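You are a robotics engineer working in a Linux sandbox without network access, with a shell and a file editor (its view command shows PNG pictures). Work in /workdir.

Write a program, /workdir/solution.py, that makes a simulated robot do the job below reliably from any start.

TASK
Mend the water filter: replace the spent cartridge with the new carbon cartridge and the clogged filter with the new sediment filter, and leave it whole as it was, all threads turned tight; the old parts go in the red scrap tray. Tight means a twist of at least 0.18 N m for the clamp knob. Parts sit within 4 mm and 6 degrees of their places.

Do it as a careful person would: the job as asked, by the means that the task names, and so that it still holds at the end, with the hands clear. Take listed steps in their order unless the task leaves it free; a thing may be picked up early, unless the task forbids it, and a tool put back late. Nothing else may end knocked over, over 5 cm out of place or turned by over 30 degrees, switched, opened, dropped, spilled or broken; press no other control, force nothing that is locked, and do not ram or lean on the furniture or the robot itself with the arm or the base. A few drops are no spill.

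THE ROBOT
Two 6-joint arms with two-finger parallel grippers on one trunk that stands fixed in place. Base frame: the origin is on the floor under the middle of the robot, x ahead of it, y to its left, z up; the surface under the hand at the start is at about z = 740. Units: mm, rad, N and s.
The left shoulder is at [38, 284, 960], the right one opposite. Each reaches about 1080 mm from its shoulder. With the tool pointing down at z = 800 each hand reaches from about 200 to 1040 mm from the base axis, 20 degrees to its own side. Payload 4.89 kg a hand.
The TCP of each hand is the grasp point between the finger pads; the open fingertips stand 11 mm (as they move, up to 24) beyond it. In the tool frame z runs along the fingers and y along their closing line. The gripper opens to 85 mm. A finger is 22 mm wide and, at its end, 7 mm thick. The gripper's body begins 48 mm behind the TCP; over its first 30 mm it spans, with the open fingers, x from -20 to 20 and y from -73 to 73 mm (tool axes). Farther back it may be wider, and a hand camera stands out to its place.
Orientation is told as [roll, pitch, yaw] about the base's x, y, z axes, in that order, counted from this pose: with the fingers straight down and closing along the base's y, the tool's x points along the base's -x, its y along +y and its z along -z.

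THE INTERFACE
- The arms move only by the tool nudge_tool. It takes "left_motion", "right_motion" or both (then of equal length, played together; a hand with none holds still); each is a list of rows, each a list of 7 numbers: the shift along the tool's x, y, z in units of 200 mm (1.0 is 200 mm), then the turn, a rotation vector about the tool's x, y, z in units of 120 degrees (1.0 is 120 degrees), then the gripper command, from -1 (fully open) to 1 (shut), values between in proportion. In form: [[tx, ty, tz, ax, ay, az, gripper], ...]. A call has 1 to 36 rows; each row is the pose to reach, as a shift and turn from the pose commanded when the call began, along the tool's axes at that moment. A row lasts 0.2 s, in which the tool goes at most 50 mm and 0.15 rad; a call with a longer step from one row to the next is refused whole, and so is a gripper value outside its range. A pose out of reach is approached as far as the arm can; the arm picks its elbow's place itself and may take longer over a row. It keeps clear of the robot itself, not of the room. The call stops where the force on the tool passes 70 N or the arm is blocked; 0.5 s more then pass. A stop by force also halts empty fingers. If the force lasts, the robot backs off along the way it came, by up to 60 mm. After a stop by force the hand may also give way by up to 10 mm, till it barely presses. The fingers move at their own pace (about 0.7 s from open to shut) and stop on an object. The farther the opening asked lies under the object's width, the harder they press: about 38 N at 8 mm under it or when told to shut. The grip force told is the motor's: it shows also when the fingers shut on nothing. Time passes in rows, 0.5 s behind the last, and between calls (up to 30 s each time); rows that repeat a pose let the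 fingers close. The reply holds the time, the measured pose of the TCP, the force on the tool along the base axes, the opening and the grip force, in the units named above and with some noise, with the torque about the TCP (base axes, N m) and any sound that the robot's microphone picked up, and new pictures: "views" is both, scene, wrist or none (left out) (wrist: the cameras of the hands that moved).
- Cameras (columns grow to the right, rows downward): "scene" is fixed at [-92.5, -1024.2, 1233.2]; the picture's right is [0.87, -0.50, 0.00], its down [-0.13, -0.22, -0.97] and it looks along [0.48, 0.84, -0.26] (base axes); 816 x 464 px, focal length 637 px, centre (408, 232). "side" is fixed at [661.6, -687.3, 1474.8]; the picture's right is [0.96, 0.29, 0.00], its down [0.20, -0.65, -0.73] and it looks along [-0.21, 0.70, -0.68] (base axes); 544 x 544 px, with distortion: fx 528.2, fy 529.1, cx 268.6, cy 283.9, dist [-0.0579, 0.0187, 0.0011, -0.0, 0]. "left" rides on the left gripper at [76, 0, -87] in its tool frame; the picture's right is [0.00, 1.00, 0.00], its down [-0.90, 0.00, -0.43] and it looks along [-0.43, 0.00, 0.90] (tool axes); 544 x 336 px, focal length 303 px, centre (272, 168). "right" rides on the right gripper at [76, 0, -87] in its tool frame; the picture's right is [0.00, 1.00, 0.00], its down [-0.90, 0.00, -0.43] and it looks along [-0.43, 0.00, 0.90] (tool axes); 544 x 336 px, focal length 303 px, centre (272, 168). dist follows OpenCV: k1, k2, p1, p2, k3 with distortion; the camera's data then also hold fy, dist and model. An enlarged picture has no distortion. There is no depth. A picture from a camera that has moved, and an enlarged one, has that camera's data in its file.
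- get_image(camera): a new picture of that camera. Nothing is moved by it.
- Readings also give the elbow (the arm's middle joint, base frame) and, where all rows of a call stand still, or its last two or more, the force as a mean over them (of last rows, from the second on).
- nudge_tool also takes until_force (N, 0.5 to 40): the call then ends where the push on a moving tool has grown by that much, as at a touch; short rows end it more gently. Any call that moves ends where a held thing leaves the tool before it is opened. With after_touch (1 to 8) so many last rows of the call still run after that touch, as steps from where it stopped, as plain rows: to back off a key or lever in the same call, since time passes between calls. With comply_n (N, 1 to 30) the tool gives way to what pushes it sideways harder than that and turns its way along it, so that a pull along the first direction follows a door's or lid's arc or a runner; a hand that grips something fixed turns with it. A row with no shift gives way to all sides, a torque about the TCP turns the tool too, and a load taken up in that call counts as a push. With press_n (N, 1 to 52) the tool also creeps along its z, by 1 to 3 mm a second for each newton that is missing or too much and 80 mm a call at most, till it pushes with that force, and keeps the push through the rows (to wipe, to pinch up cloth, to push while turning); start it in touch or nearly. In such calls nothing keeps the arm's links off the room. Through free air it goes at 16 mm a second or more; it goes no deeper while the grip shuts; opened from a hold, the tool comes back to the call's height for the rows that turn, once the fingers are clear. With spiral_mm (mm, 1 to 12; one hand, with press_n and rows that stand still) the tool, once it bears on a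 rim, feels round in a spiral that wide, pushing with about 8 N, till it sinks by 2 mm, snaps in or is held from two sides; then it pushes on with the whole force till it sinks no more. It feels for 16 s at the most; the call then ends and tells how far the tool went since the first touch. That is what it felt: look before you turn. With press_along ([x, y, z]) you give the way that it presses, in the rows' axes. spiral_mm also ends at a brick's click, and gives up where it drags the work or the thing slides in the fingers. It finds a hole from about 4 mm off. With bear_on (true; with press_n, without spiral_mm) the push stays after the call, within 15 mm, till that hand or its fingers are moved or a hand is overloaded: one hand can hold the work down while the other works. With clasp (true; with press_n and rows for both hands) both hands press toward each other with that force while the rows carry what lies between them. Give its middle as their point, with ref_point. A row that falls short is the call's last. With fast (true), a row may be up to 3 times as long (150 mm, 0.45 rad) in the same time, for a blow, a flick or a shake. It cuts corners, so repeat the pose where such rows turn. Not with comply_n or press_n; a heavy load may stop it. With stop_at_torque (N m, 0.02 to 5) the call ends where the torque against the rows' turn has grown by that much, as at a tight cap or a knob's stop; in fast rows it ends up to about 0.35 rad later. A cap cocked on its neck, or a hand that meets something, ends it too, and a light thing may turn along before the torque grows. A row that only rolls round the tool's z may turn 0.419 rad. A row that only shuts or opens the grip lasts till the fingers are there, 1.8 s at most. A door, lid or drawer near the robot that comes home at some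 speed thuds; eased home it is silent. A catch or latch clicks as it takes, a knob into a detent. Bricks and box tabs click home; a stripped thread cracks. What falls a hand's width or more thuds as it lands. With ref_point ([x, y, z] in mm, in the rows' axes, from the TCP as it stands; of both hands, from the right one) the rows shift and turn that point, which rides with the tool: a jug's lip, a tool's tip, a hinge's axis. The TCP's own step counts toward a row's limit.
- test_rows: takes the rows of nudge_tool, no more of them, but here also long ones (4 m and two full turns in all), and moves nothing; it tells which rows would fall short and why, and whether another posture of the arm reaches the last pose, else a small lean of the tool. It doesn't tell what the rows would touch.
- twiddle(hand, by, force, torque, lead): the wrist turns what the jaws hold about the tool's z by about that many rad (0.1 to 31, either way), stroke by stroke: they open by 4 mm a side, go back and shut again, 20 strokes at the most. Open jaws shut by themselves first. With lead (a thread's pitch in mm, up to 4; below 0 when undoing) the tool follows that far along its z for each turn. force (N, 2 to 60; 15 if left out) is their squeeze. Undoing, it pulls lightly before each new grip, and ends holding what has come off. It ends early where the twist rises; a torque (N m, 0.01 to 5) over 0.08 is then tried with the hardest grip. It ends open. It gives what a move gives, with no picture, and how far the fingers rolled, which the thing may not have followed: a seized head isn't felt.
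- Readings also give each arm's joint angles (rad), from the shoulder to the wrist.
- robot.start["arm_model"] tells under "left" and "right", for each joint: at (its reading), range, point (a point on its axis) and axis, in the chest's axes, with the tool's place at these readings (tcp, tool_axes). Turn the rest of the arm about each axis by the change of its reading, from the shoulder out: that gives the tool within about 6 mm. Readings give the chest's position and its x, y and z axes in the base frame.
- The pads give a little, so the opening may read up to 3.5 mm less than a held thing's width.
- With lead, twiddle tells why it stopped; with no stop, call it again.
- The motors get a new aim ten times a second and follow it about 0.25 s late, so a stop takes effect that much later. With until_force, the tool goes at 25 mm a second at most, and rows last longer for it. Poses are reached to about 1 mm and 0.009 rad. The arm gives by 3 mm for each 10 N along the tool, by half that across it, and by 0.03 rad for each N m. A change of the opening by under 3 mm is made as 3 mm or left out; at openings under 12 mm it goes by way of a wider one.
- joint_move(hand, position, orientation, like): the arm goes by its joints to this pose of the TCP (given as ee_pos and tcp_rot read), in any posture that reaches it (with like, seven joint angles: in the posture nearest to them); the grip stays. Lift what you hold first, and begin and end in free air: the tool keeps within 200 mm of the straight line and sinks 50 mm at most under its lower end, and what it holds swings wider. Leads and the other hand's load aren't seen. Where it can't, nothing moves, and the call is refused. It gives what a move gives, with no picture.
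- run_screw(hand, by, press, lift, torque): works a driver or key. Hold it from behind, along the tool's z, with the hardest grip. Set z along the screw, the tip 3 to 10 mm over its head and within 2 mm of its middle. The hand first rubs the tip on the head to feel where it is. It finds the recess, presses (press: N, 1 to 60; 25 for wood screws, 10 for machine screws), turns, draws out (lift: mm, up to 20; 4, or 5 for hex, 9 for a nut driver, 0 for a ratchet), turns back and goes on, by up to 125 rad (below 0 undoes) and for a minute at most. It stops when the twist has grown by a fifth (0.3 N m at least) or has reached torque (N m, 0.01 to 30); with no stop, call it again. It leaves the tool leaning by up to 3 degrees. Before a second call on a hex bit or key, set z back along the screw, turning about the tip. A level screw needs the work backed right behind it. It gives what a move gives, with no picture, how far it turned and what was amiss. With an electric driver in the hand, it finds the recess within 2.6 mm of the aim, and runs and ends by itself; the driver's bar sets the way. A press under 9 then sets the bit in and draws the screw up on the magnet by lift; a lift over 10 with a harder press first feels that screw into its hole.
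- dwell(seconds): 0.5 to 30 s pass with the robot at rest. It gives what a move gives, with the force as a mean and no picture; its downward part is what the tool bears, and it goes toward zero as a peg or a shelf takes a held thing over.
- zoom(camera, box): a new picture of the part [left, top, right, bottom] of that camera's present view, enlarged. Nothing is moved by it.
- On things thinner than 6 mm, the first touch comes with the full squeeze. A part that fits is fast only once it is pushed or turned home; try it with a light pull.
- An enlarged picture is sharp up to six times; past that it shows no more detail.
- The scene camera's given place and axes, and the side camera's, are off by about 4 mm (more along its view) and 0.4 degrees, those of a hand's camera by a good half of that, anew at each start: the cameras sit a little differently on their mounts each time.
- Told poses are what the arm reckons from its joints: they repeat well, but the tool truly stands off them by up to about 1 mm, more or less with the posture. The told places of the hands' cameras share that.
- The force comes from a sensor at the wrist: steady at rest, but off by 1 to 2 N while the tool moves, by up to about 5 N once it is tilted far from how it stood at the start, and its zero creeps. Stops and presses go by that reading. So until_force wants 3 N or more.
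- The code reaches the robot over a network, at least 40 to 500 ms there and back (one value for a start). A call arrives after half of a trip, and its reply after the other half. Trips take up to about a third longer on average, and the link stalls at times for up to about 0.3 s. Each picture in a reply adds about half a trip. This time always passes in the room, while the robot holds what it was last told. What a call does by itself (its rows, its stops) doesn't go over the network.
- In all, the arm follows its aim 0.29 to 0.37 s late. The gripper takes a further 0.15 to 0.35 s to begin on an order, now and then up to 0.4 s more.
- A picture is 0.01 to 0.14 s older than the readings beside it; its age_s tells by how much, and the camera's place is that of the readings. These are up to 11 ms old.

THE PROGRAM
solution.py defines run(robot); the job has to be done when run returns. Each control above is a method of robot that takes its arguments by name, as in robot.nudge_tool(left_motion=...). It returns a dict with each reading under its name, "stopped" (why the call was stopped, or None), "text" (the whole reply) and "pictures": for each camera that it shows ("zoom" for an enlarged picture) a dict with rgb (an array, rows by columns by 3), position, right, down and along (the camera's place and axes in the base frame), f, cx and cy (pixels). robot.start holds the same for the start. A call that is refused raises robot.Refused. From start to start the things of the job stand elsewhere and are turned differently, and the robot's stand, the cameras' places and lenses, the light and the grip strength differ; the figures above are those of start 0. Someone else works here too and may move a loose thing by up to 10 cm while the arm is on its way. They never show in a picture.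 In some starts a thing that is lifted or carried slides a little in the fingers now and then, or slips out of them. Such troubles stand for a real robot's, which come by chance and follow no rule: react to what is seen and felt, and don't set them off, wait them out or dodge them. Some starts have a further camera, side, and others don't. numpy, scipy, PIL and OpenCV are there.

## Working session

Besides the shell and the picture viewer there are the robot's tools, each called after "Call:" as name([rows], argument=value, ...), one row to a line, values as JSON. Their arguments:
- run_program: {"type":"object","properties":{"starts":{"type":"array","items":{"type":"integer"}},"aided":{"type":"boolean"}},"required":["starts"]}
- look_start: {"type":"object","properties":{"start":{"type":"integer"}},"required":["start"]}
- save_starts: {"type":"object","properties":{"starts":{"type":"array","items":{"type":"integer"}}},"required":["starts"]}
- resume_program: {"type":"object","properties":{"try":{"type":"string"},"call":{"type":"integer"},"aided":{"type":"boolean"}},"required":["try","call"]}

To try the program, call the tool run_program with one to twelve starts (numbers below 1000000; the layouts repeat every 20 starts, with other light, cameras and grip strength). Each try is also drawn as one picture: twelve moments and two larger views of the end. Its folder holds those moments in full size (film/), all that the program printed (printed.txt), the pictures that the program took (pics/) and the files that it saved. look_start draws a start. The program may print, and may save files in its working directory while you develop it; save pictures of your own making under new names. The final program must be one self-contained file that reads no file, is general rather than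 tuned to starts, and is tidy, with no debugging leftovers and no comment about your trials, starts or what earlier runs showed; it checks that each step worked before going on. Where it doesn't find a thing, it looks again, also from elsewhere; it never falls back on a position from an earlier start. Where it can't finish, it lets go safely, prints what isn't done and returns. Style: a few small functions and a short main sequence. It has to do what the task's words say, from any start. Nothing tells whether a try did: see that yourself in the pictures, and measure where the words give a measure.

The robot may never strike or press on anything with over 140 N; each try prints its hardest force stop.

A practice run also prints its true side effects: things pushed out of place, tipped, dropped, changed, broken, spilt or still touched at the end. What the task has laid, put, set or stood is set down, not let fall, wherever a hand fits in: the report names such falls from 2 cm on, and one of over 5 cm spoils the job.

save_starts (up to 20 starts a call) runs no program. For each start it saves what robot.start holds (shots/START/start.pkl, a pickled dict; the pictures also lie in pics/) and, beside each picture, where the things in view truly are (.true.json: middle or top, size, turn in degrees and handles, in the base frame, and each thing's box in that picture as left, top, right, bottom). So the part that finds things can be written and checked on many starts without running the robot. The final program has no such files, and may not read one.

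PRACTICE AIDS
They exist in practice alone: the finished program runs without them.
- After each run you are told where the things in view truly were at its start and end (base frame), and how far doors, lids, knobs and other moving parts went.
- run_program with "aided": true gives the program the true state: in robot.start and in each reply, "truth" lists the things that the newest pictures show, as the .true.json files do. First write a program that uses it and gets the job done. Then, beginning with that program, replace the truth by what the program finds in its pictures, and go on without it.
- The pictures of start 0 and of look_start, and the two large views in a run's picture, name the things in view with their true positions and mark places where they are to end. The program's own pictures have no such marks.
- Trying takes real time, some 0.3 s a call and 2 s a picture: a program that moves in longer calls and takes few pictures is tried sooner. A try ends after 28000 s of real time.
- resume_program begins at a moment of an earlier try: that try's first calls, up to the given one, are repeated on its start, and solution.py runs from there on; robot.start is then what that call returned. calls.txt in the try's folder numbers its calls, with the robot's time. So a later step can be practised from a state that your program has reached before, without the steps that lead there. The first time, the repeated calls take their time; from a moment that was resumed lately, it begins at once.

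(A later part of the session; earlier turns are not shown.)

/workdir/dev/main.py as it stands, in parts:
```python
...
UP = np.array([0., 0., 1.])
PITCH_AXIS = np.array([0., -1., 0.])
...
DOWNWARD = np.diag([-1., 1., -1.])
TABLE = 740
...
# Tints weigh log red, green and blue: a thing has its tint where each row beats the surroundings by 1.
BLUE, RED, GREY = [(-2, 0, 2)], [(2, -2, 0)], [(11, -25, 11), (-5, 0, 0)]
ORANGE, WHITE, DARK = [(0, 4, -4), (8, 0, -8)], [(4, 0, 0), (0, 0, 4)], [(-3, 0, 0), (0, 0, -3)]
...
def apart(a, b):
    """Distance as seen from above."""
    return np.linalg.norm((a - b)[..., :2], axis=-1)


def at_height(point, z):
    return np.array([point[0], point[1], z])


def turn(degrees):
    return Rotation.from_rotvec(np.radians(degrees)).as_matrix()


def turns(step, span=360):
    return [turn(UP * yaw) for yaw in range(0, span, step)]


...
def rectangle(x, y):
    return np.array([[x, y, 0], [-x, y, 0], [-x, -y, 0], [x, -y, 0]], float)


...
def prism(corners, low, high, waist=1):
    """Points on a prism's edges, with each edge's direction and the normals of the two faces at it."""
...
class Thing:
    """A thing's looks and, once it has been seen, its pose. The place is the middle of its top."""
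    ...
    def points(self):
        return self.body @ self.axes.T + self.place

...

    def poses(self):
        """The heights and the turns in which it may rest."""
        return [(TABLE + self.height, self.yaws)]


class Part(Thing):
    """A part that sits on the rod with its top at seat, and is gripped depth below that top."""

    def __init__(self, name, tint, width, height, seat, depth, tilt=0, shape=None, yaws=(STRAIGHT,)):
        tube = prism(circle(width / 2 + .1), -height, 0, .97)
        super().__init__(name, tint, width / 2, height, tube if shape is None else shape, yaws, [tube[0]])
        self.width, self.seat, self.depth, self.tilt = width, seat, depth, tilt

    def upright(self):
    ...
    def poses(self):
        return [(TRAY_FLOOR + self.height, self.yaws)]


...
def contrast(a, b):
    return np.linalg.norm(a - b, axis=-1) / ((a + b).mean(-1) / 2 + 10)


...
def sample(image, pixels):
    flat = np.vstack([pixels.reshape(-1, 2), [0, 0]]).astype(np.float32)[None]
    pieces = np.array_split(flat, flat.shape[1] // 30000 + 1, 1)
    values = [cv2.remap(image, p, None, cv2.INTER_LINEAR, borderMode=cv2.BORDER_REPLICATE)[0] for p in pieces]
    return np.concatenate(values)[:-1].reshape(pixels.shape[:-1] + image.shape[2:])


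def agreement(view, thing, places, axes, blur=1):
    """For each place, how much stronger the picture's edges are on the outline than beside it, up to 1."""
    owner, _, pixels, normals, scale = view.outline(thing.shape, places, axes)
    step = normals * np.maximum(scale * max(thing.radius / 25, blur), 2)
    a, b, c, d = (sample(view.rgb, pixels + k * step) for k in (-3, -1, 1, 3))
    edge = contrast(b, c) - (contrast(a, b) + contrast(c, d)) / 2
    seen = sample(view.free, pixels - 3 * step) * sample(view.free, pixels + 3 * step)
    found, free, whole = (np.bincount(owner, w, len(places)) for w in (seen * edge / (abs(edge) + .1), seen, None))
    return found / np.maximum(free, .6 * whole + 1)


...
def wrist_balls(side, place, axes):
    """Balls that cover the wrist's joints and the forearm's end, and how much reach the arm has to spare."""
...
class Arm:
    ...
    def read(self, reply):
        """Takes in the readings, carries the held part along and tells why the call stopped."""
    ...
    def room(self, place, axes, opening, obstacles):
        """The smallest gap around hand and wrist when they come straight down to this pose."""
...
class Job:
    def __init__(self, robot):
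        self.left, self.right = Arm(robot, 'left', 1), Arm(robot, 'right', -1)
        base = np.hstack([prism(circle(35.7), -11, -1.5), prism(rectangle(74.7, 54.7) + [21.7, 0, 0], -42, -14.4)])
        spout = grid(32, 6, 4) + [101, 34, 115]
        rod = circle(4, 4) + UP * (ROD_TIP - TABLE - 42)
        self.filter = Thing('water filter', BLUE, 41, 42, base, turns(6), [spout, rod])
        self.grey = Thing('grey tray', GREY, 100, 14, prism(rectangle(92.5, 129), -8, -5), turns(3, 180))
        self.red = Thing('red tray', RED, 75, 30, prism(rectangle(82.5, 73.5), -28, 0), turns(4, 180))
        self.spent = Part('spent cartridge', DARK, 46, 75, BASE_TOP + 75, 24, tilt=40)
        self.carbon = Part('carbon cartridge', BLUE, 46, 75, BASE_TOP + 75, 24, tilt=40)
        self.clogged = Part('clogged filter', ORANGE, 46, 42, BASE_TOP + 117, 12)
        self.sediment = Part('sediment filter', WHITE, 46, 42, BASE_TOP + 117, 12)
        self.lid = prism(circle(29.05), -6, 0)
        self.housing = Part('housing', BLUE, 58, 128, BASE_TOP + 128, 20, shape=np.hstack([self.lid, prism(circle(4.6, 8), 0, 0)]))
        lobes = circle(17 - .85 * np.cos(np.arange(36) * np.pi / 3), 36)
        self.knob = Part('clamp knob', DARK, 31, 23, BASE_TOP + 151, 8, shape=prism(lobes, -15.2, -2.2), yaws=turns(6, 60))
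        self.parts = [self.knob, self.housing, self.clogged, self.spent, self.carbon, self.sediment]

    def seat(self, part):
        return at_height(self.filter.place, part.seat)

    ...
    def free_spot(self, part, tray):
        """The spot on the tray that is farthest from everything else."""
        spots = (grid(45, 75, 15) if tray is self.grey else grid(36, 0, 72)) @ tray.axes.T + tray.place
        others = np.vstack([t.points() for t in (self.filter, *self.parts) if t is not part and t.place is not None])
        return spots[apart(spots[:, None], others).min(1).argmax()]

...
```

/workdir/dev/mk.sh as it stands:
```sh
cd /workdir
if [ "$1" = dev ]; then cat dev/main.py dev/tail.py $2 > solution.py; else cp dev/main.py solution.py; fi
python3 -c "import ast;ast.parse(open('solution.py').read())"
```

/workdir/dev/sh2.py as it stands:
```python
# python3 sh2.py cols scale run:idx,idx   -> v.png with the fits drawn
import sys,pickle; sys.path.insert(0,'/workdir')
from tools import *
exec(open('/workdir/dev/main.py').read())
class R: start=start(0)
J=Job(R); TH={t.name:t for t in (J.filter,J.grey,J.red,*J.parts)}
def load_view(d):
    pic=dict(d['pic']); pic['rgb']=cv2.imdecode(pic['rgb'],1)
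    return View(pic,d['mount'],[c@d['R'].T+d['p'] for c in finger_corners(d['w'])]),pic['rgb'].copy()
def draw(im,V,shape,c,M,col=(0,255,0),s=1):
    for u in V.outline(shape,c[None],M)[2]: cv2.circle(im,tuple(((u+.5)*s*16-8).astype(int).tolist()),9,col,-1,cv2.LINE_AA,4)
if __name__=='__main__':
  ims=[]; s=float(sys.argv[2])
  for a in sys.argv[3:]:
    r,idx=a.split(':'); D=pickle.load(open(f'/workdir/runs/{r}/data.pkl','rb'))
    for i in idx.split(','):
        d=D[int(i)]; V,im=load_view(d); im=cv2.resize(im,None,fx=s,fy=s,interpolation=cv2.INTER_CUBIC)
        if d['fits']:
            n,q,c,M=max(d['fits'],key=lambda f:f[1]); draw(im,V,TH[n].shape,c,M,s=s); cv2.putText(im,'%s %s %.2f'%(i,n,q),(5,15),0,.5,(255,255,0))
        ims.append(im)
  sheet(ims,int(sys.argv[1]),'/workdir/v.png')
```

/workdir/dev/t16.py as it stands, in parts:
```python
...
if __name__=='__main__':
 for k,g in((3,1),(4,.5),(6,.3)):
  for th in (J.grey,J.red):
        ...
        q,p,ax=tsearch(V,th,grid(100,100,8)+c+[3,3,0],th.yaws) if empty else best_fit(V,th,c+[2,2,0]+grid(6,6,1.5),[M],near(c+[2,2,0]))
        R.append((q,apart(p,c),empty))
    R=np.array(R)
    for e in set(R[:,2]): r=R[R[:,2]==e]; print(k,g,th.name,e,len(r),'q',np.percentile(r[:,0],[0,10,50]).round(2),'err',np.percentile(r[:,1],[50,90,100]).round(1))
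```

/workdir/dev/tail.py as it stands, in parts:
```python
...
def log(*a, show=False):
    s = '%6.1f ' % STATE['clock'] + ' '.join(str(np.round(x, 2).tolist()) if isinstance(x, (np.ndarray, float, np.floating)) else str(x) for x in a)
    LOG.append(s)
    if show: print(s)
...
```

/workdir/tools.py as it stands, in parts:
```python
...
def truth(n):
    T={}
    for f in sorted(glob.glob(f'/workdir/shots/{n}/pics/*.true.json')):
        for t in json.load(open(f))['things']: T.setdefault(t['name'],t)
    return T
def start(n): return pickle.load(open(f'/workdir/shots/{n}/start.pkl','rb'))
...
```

View /workdir/v.png

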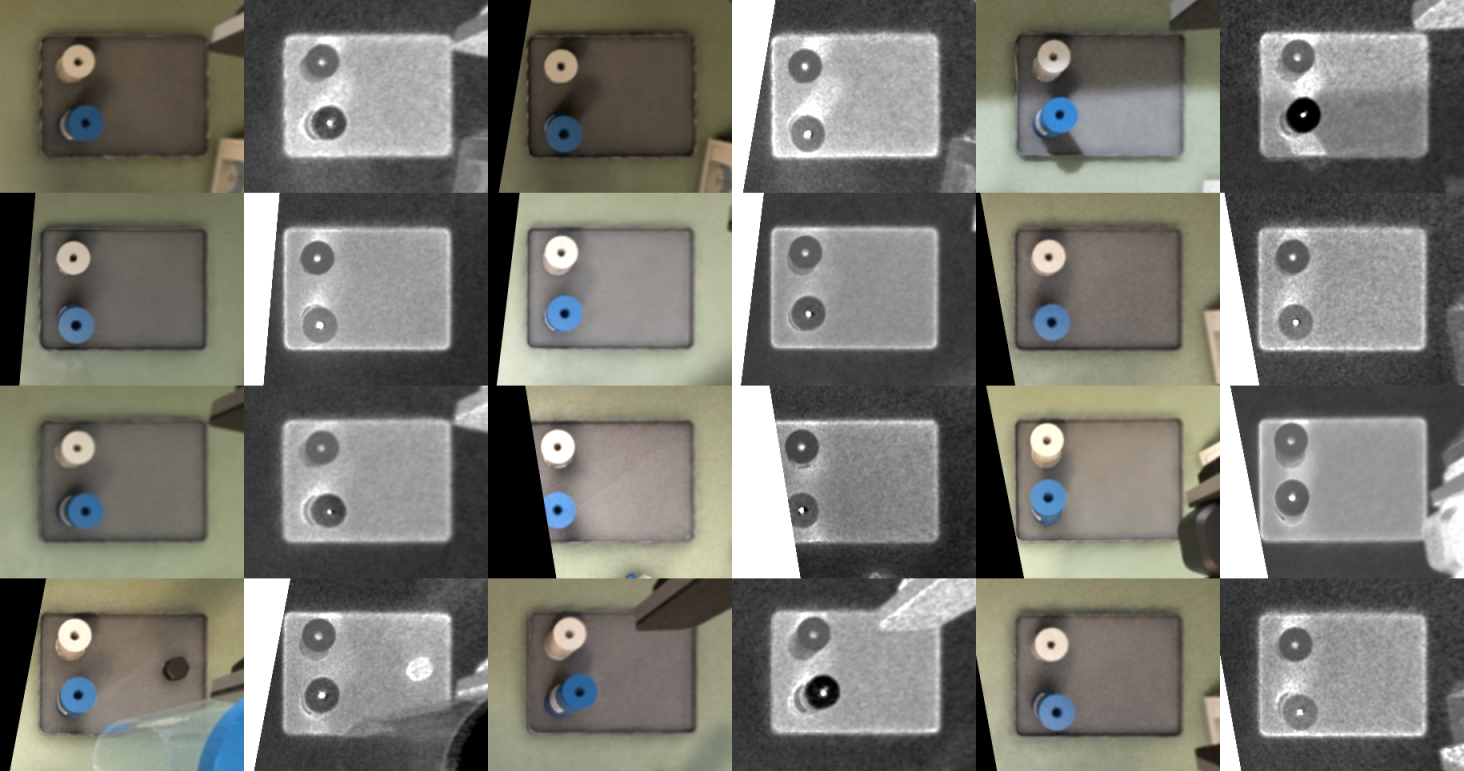

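```bash
cd /workdir
python3 - <<'E'
s=open('dev/main.py').read()
s=s.replace("""    def poses(self):
        \"\"\"The heights and the turns in which it may rest.\"\"\"
        return [(TABLE + self.height, self.yaws)]
""","""    def poses(self):
        \"\"\"The heights and the turns in which it may rest.\"\"\"
        return [(TABLE + self.height, self.yaws)]

    def edge(self, a, b, c, d):
        \"\"\"How much four colours in a row look like its edge, with the edge between b and c.\"\"\"
        return contrast(b, c) - (contrast(a, b) + contrast(c, d)) / 2


class Tray(Thing):
    def edge(self, a, b, c, d):
        return abs(np.log(a * b / (c * d)) @ self.tint[0]) / 20 - .08
""")
s=s.replace("""    a, b, c, d = (sample(view.rgb, pixels + k * step) for k in (-3, -1, 1, 3))
    edge = contrast(b, c) - (contrast(a, b) + contrast(c, d)) / 2
""","""    edge = thing.edge(*(sample(view.rgb, pixels + k * step) for k in (-3, -1, 1, 3)))
""")
s=s.replace("Thing('grey tray', GREY, 100, 14, prism(rectangle(92.5, 129), -8, -5), turns(3, 180))","Tray('grey tray', GREY, 100, 14, prism(rectangle(95, 130), -6, -6), turns(4, 180))")
s=s.replace("Thing('red tray', RED, 75, 30, prism(rectangle(82.5, 73.5), -28, 0)","Tray('red tray', RED, 75, 30, prism(rectangle(84, 74), -28, 0)")
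s=s.replace("[(-2, 0, 2)], [(2, -2, 0)], [(11","[(-2, 0, 2), (0, -3, 3)], [(4, -4, 0)], [(11")
open('dev/main.py','w').write(s)
E
cd dev; sed -i 's/((3,1),(4,.5),(6,.3))/((1,1),)/; s/R.append((q,apart(p,c),empty))/e=c+[35,0,0]@M.T; R.append((q,apart(p,c),empty,best_fit(V,th,e+grid(6,6,1.5),[M],near(e))[0]))/; s/round(1))$/round(1),"false",r[:,3].max().round(2))/' t16.py; python3 t16.py
cat > t18.py <<'E'
import sys; sys.argv=['x']
exec(open('sh2.py').read().split("if __name__")[0])
print([ (j['range']) for j in start(0)['arm_model']['left']['joints']] if 'joints' in start(0)['arm_model']['left'] else str(start(0)['arm_model']['left'])[:300])
def pitched(h,p): return turn(UP*h)@turn(PITCH_AXIS*p)@DOWNWARD
L=[]
for n in range(20):
    T=truth(n); f=T['water filter']; M=turn(UP*f['yaw']); J.filter.axes=M; J.filter.place=at_height(np.array(f['centre'])+M@[-32.5,0,0],782)
    c,s=(np.array(T[k]['centre']) for k in('carbon cartridge','sediment filter'))
    J.carbon.place=at_height(c,819); J.sediment.place=at_height(s,786); G=turn(UP*T['carbon cartridge']['yaw']); J.grey.axes=G; J.grey.place=at_height((c+s)/2+G@[0,80,0],754)
    J.knob.place=J.housing.place=J.spent.place=J.clogged.place=None
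    J.knob.place=at_height(J.free_spot(J.knob,J.grey),767); J.housing.place=at_height(J.free_spot(J.housing,J.grey),872)
    L.append(np.vstack([t.points() for t in(J.filter,J.grey,J.carbon,J.sediment,J.knob,J.housing)]+[J.housing.body+J.seat(J.housing)]))
for b in((300,100),(300,200),(300,300),(260,200),(340,150),(260,100),(340,300)):
    print(b,[int(min(J.left.room(np.array([*b,766.]),pitched(h,-50),68,o) for o in L)) for h in range(-90,91,15)],'|',int(min(apart(np.array([*b,0]),o).min() for o in L)),[int(wrist_balls(1,np.array([*b,766.]),pitched(h,-50))[0][:,2].min()-45-740) for h in(-90,-45,0,45,90)])
E
python3 t18.py
cat > x1.py <<'E'
def run(robot):
    j=Job(robot); a=j.left; out=[]
    for b in((300,100),(300,200),(300,300),(260,200),(340,150)):
        for p in(-50,40):
            row=[]
            for h in range(-90,91,30):
                ax=turn(UP*h)@turn(PITCH_AXIS*p)@DOWNWARD; sp=np.degrees(Rotation.from_matrix(a.axes.T@ax).as_rotvec())
                m=[[*((np.array([*b,z])-a.place)@a.axes/200).tolist(),*(sp/120).tolist(),-1] for z in(1020,766)]
                r=robot.test_rows(left_motion=m); out.append((b,p,h,r['text']))
    print({k:v for k,v in r.items() if k!='pictures'})
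    pickle.dump(out,open('rows.pkl','wb'))
E
sh mk.sh dev dev/x1.py
```

```text
1 1 grey tray 0.0 15 q [0.39 0.47 0.54] err [2.7 3.6 3.9] false 0.21
1 1 grey tray 1.0 43 q [0.62 0.66 0.69] err [1.  2.6 6.3] false 0.23
1 1 red tray 1.0 40 q [0.61 0.63 0.71] err [1.6 2.  5. ] false 0.17
{'at': [0.16127, -0.00977, 0.0, 1.57743, 1.56765, 1.57045, 0.16074], 'range': [[-2.96706, 2.96706], [-1.65806, 1.95477], [0.0, 0.0], [0.03491, 2.86234], [-1.15192, 4.76475], [-2.96706, 2.96706], [-3.05433, 3.05433]], 'point': [[60.0, 420.0, 0.0], [37.8, 283.8, 0.0], [37.8, 283.8, 0.0], [54.8, 413.8,
(300, 100) [25, 23, 12, -8, -42, -40, -36, -10, 6, 20, 21, 23, 27] | 93 [170, 174, 173, 165, 136]
(300, 200) [44, 38, 0, -27, -20, 11, 24, 25, 29, 38, 53, 65, 68] | 115 [168, 174, 174, 170, 159]
(300, 300) [65, 35, 9, 19, 31, 21, 14, 20, 27, 47, 55, 57, 60] | 122 [163, 172, 174, 173, 169]
(260, 200) [75, 74, 33, -6, -17, 8, 49, 52, 59, 70, 84, 92, 100] | 150 [169, 174, 174, 171, 162]
(340, 150) [0, 3, -28, -41, -37, -28, 0, 0, 0, 0, 2, 8, 6] | 57 [168, 174, 174, 168, 147]
(260, 100) [62, 55, 44, 23, -14, -26, -28, 2, 27, 50, 55, 59, 66] | 131 [171, 174, 173, 165, 136]
(340, 300) [32, 7, -1, 16, 1, -12, -20, -14, 8, 28, 28, 26, 27] | 82 [161, 172, 174, 173, 167]
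```

Call:
run_program(starts=[2], aided=true)

```text
start 2: the program ran to its end; ended at 4 s after 70 calls; force stops 0; side effects: none; picture: runs/018_start2/film.png
truly, at the start (base frame, mm): water filter middle [445.0, 45.0, 827.0], turned -93.0 degrees; carbon cartridge middle [547.0, 251.0, 781.0], turned -93.0 degrees; sediment filter middle [552.0, 340.0, 765.0], turned -93.0 degrees; clear housing middle [447.0, 77.0, 834.0], turned -93.0 degrees; clamp knob middle [447.0, 77.0, 909.0], turned -93.0 degrees; spent cartridge middle [447.0, 77.0, 807.0], turned -93.0 degrees; clogged filter middle [447.0, 77.0, 866.0], turned -93.0 degrees; filter scrap top [488.0, -256.0, 744.0], turned -111.0 degrees; red scrap tray middle [488.0, -256.0, 755.0], turned -111.0 degrees; grey tray middle [629.0, 291.0, 747.0], turned -93.0 degrees
truly, at the end (base frame, mm): water filter middle [445.0, 45.0, 827.0], turned -93.0 degrees; carbon cartridge middle [547.0, 251.0, 781.0], turned -93.0 degrees; sediment filter middle [552.0, 340.0, 765.0], turned -93.0 degrees; clear housing middle [447.0, 77.0, 834.0], turned -93.0 degrees; clamp knob middle [447.0, 77.0, 909.0], turned -93.0 degrees; spent cartridge middle [447.0, 77.0, 807.0], turned -93.0 degrees; clogged filter middle [447.0, 77.0, 866.0], turned -93.0 degrees; filter scrap top [488.0, -256.0, 744.0], turned -111.0 degrees; red scrap tray middle [488.0, -256.0, 755.0], turned -111.0 degrees; grey tray middle [629.0, 291.0, 747.0], turned -93.0 degrees
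{'stopped': None, 'text': 'every row is in reach', 'every row is in reach': '', 'truth': [{'name': 'water filter', 'centre': [445.0, 45.0, 827.0], 'size': [199.0, 110.0, 174.0], 'yaw': -93.0, 'tilt': 0, 'foot_top_z': [740.0, 914.0]}, {'name': 'carbon cartridge', 'centre': [547.0, 251.0, 781.0], 'size': [46.0, 46.0, 75.0], 'yaw': -93.0, 'tilt': 0, 'foot_top_z': [744.0, 819.0]}, {'name': 'sediment filter', 'centre': [552.0, 340.0, 765.0], 'size': [46.0, 46.0, 42.0], 'yaw': -93.0, 'tilt': 0, 'foot_top_z': [744.0, 786.0]}, {'name': 'clear housing', 'centre': [447.0, 77.0, 834.0], 'size': [58.0, 58.0, 128.0], 'yaw': -93.0, 'tilt': 0, 'foot_top_z': [770.0, 898.0]}, {'name': 'clamp knob', 'centre': [447.0, 77.0, 909.0], 'size': [36.0, 31.0, 23.0], 'yaw': -93.0, 'tilt': 0, 'foot_top_z': [898.0, 921.0]}, {'name': 'spent cartridge', 'centre': [447.0, 77.0, 807.0], 'size': [46.0, 46.0, 75.0], 'yaw': -93.0, 'tilt': 0, 'foot_top_z': [770.0, 845.0]}, {'name': 'clogged filter', 'centre': [447.0, 77.0, 866.0], 'size': [46.0, 46.0, 42.0], 'yaw': -93.0, 'tilt': 0, 'foot_top_z': [845.0, 887.0]}, {'name': 'filter scrap', 'top': [488.0, -256.0, 744.0], 'size': [164.0, 144.0], 'yaw': -111.0}, {'name': 'red scrap tray', 'centre': [488.0, -256.0, 755.0], 'size': [170.0, 150.0, 30.0], 'yaw': -111.0, 'tilt': 0, 'foot_top_z': [740.0, 770.0]}, {'name': 'grey tray', 'centre': [629.0, 291.0, 747.0], 'size': [190.0, 260.0, 14.0], 'yaw': -93.0, 'tilt': 0, 'foot_top_z': [740.0, 754.0]}]}
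```

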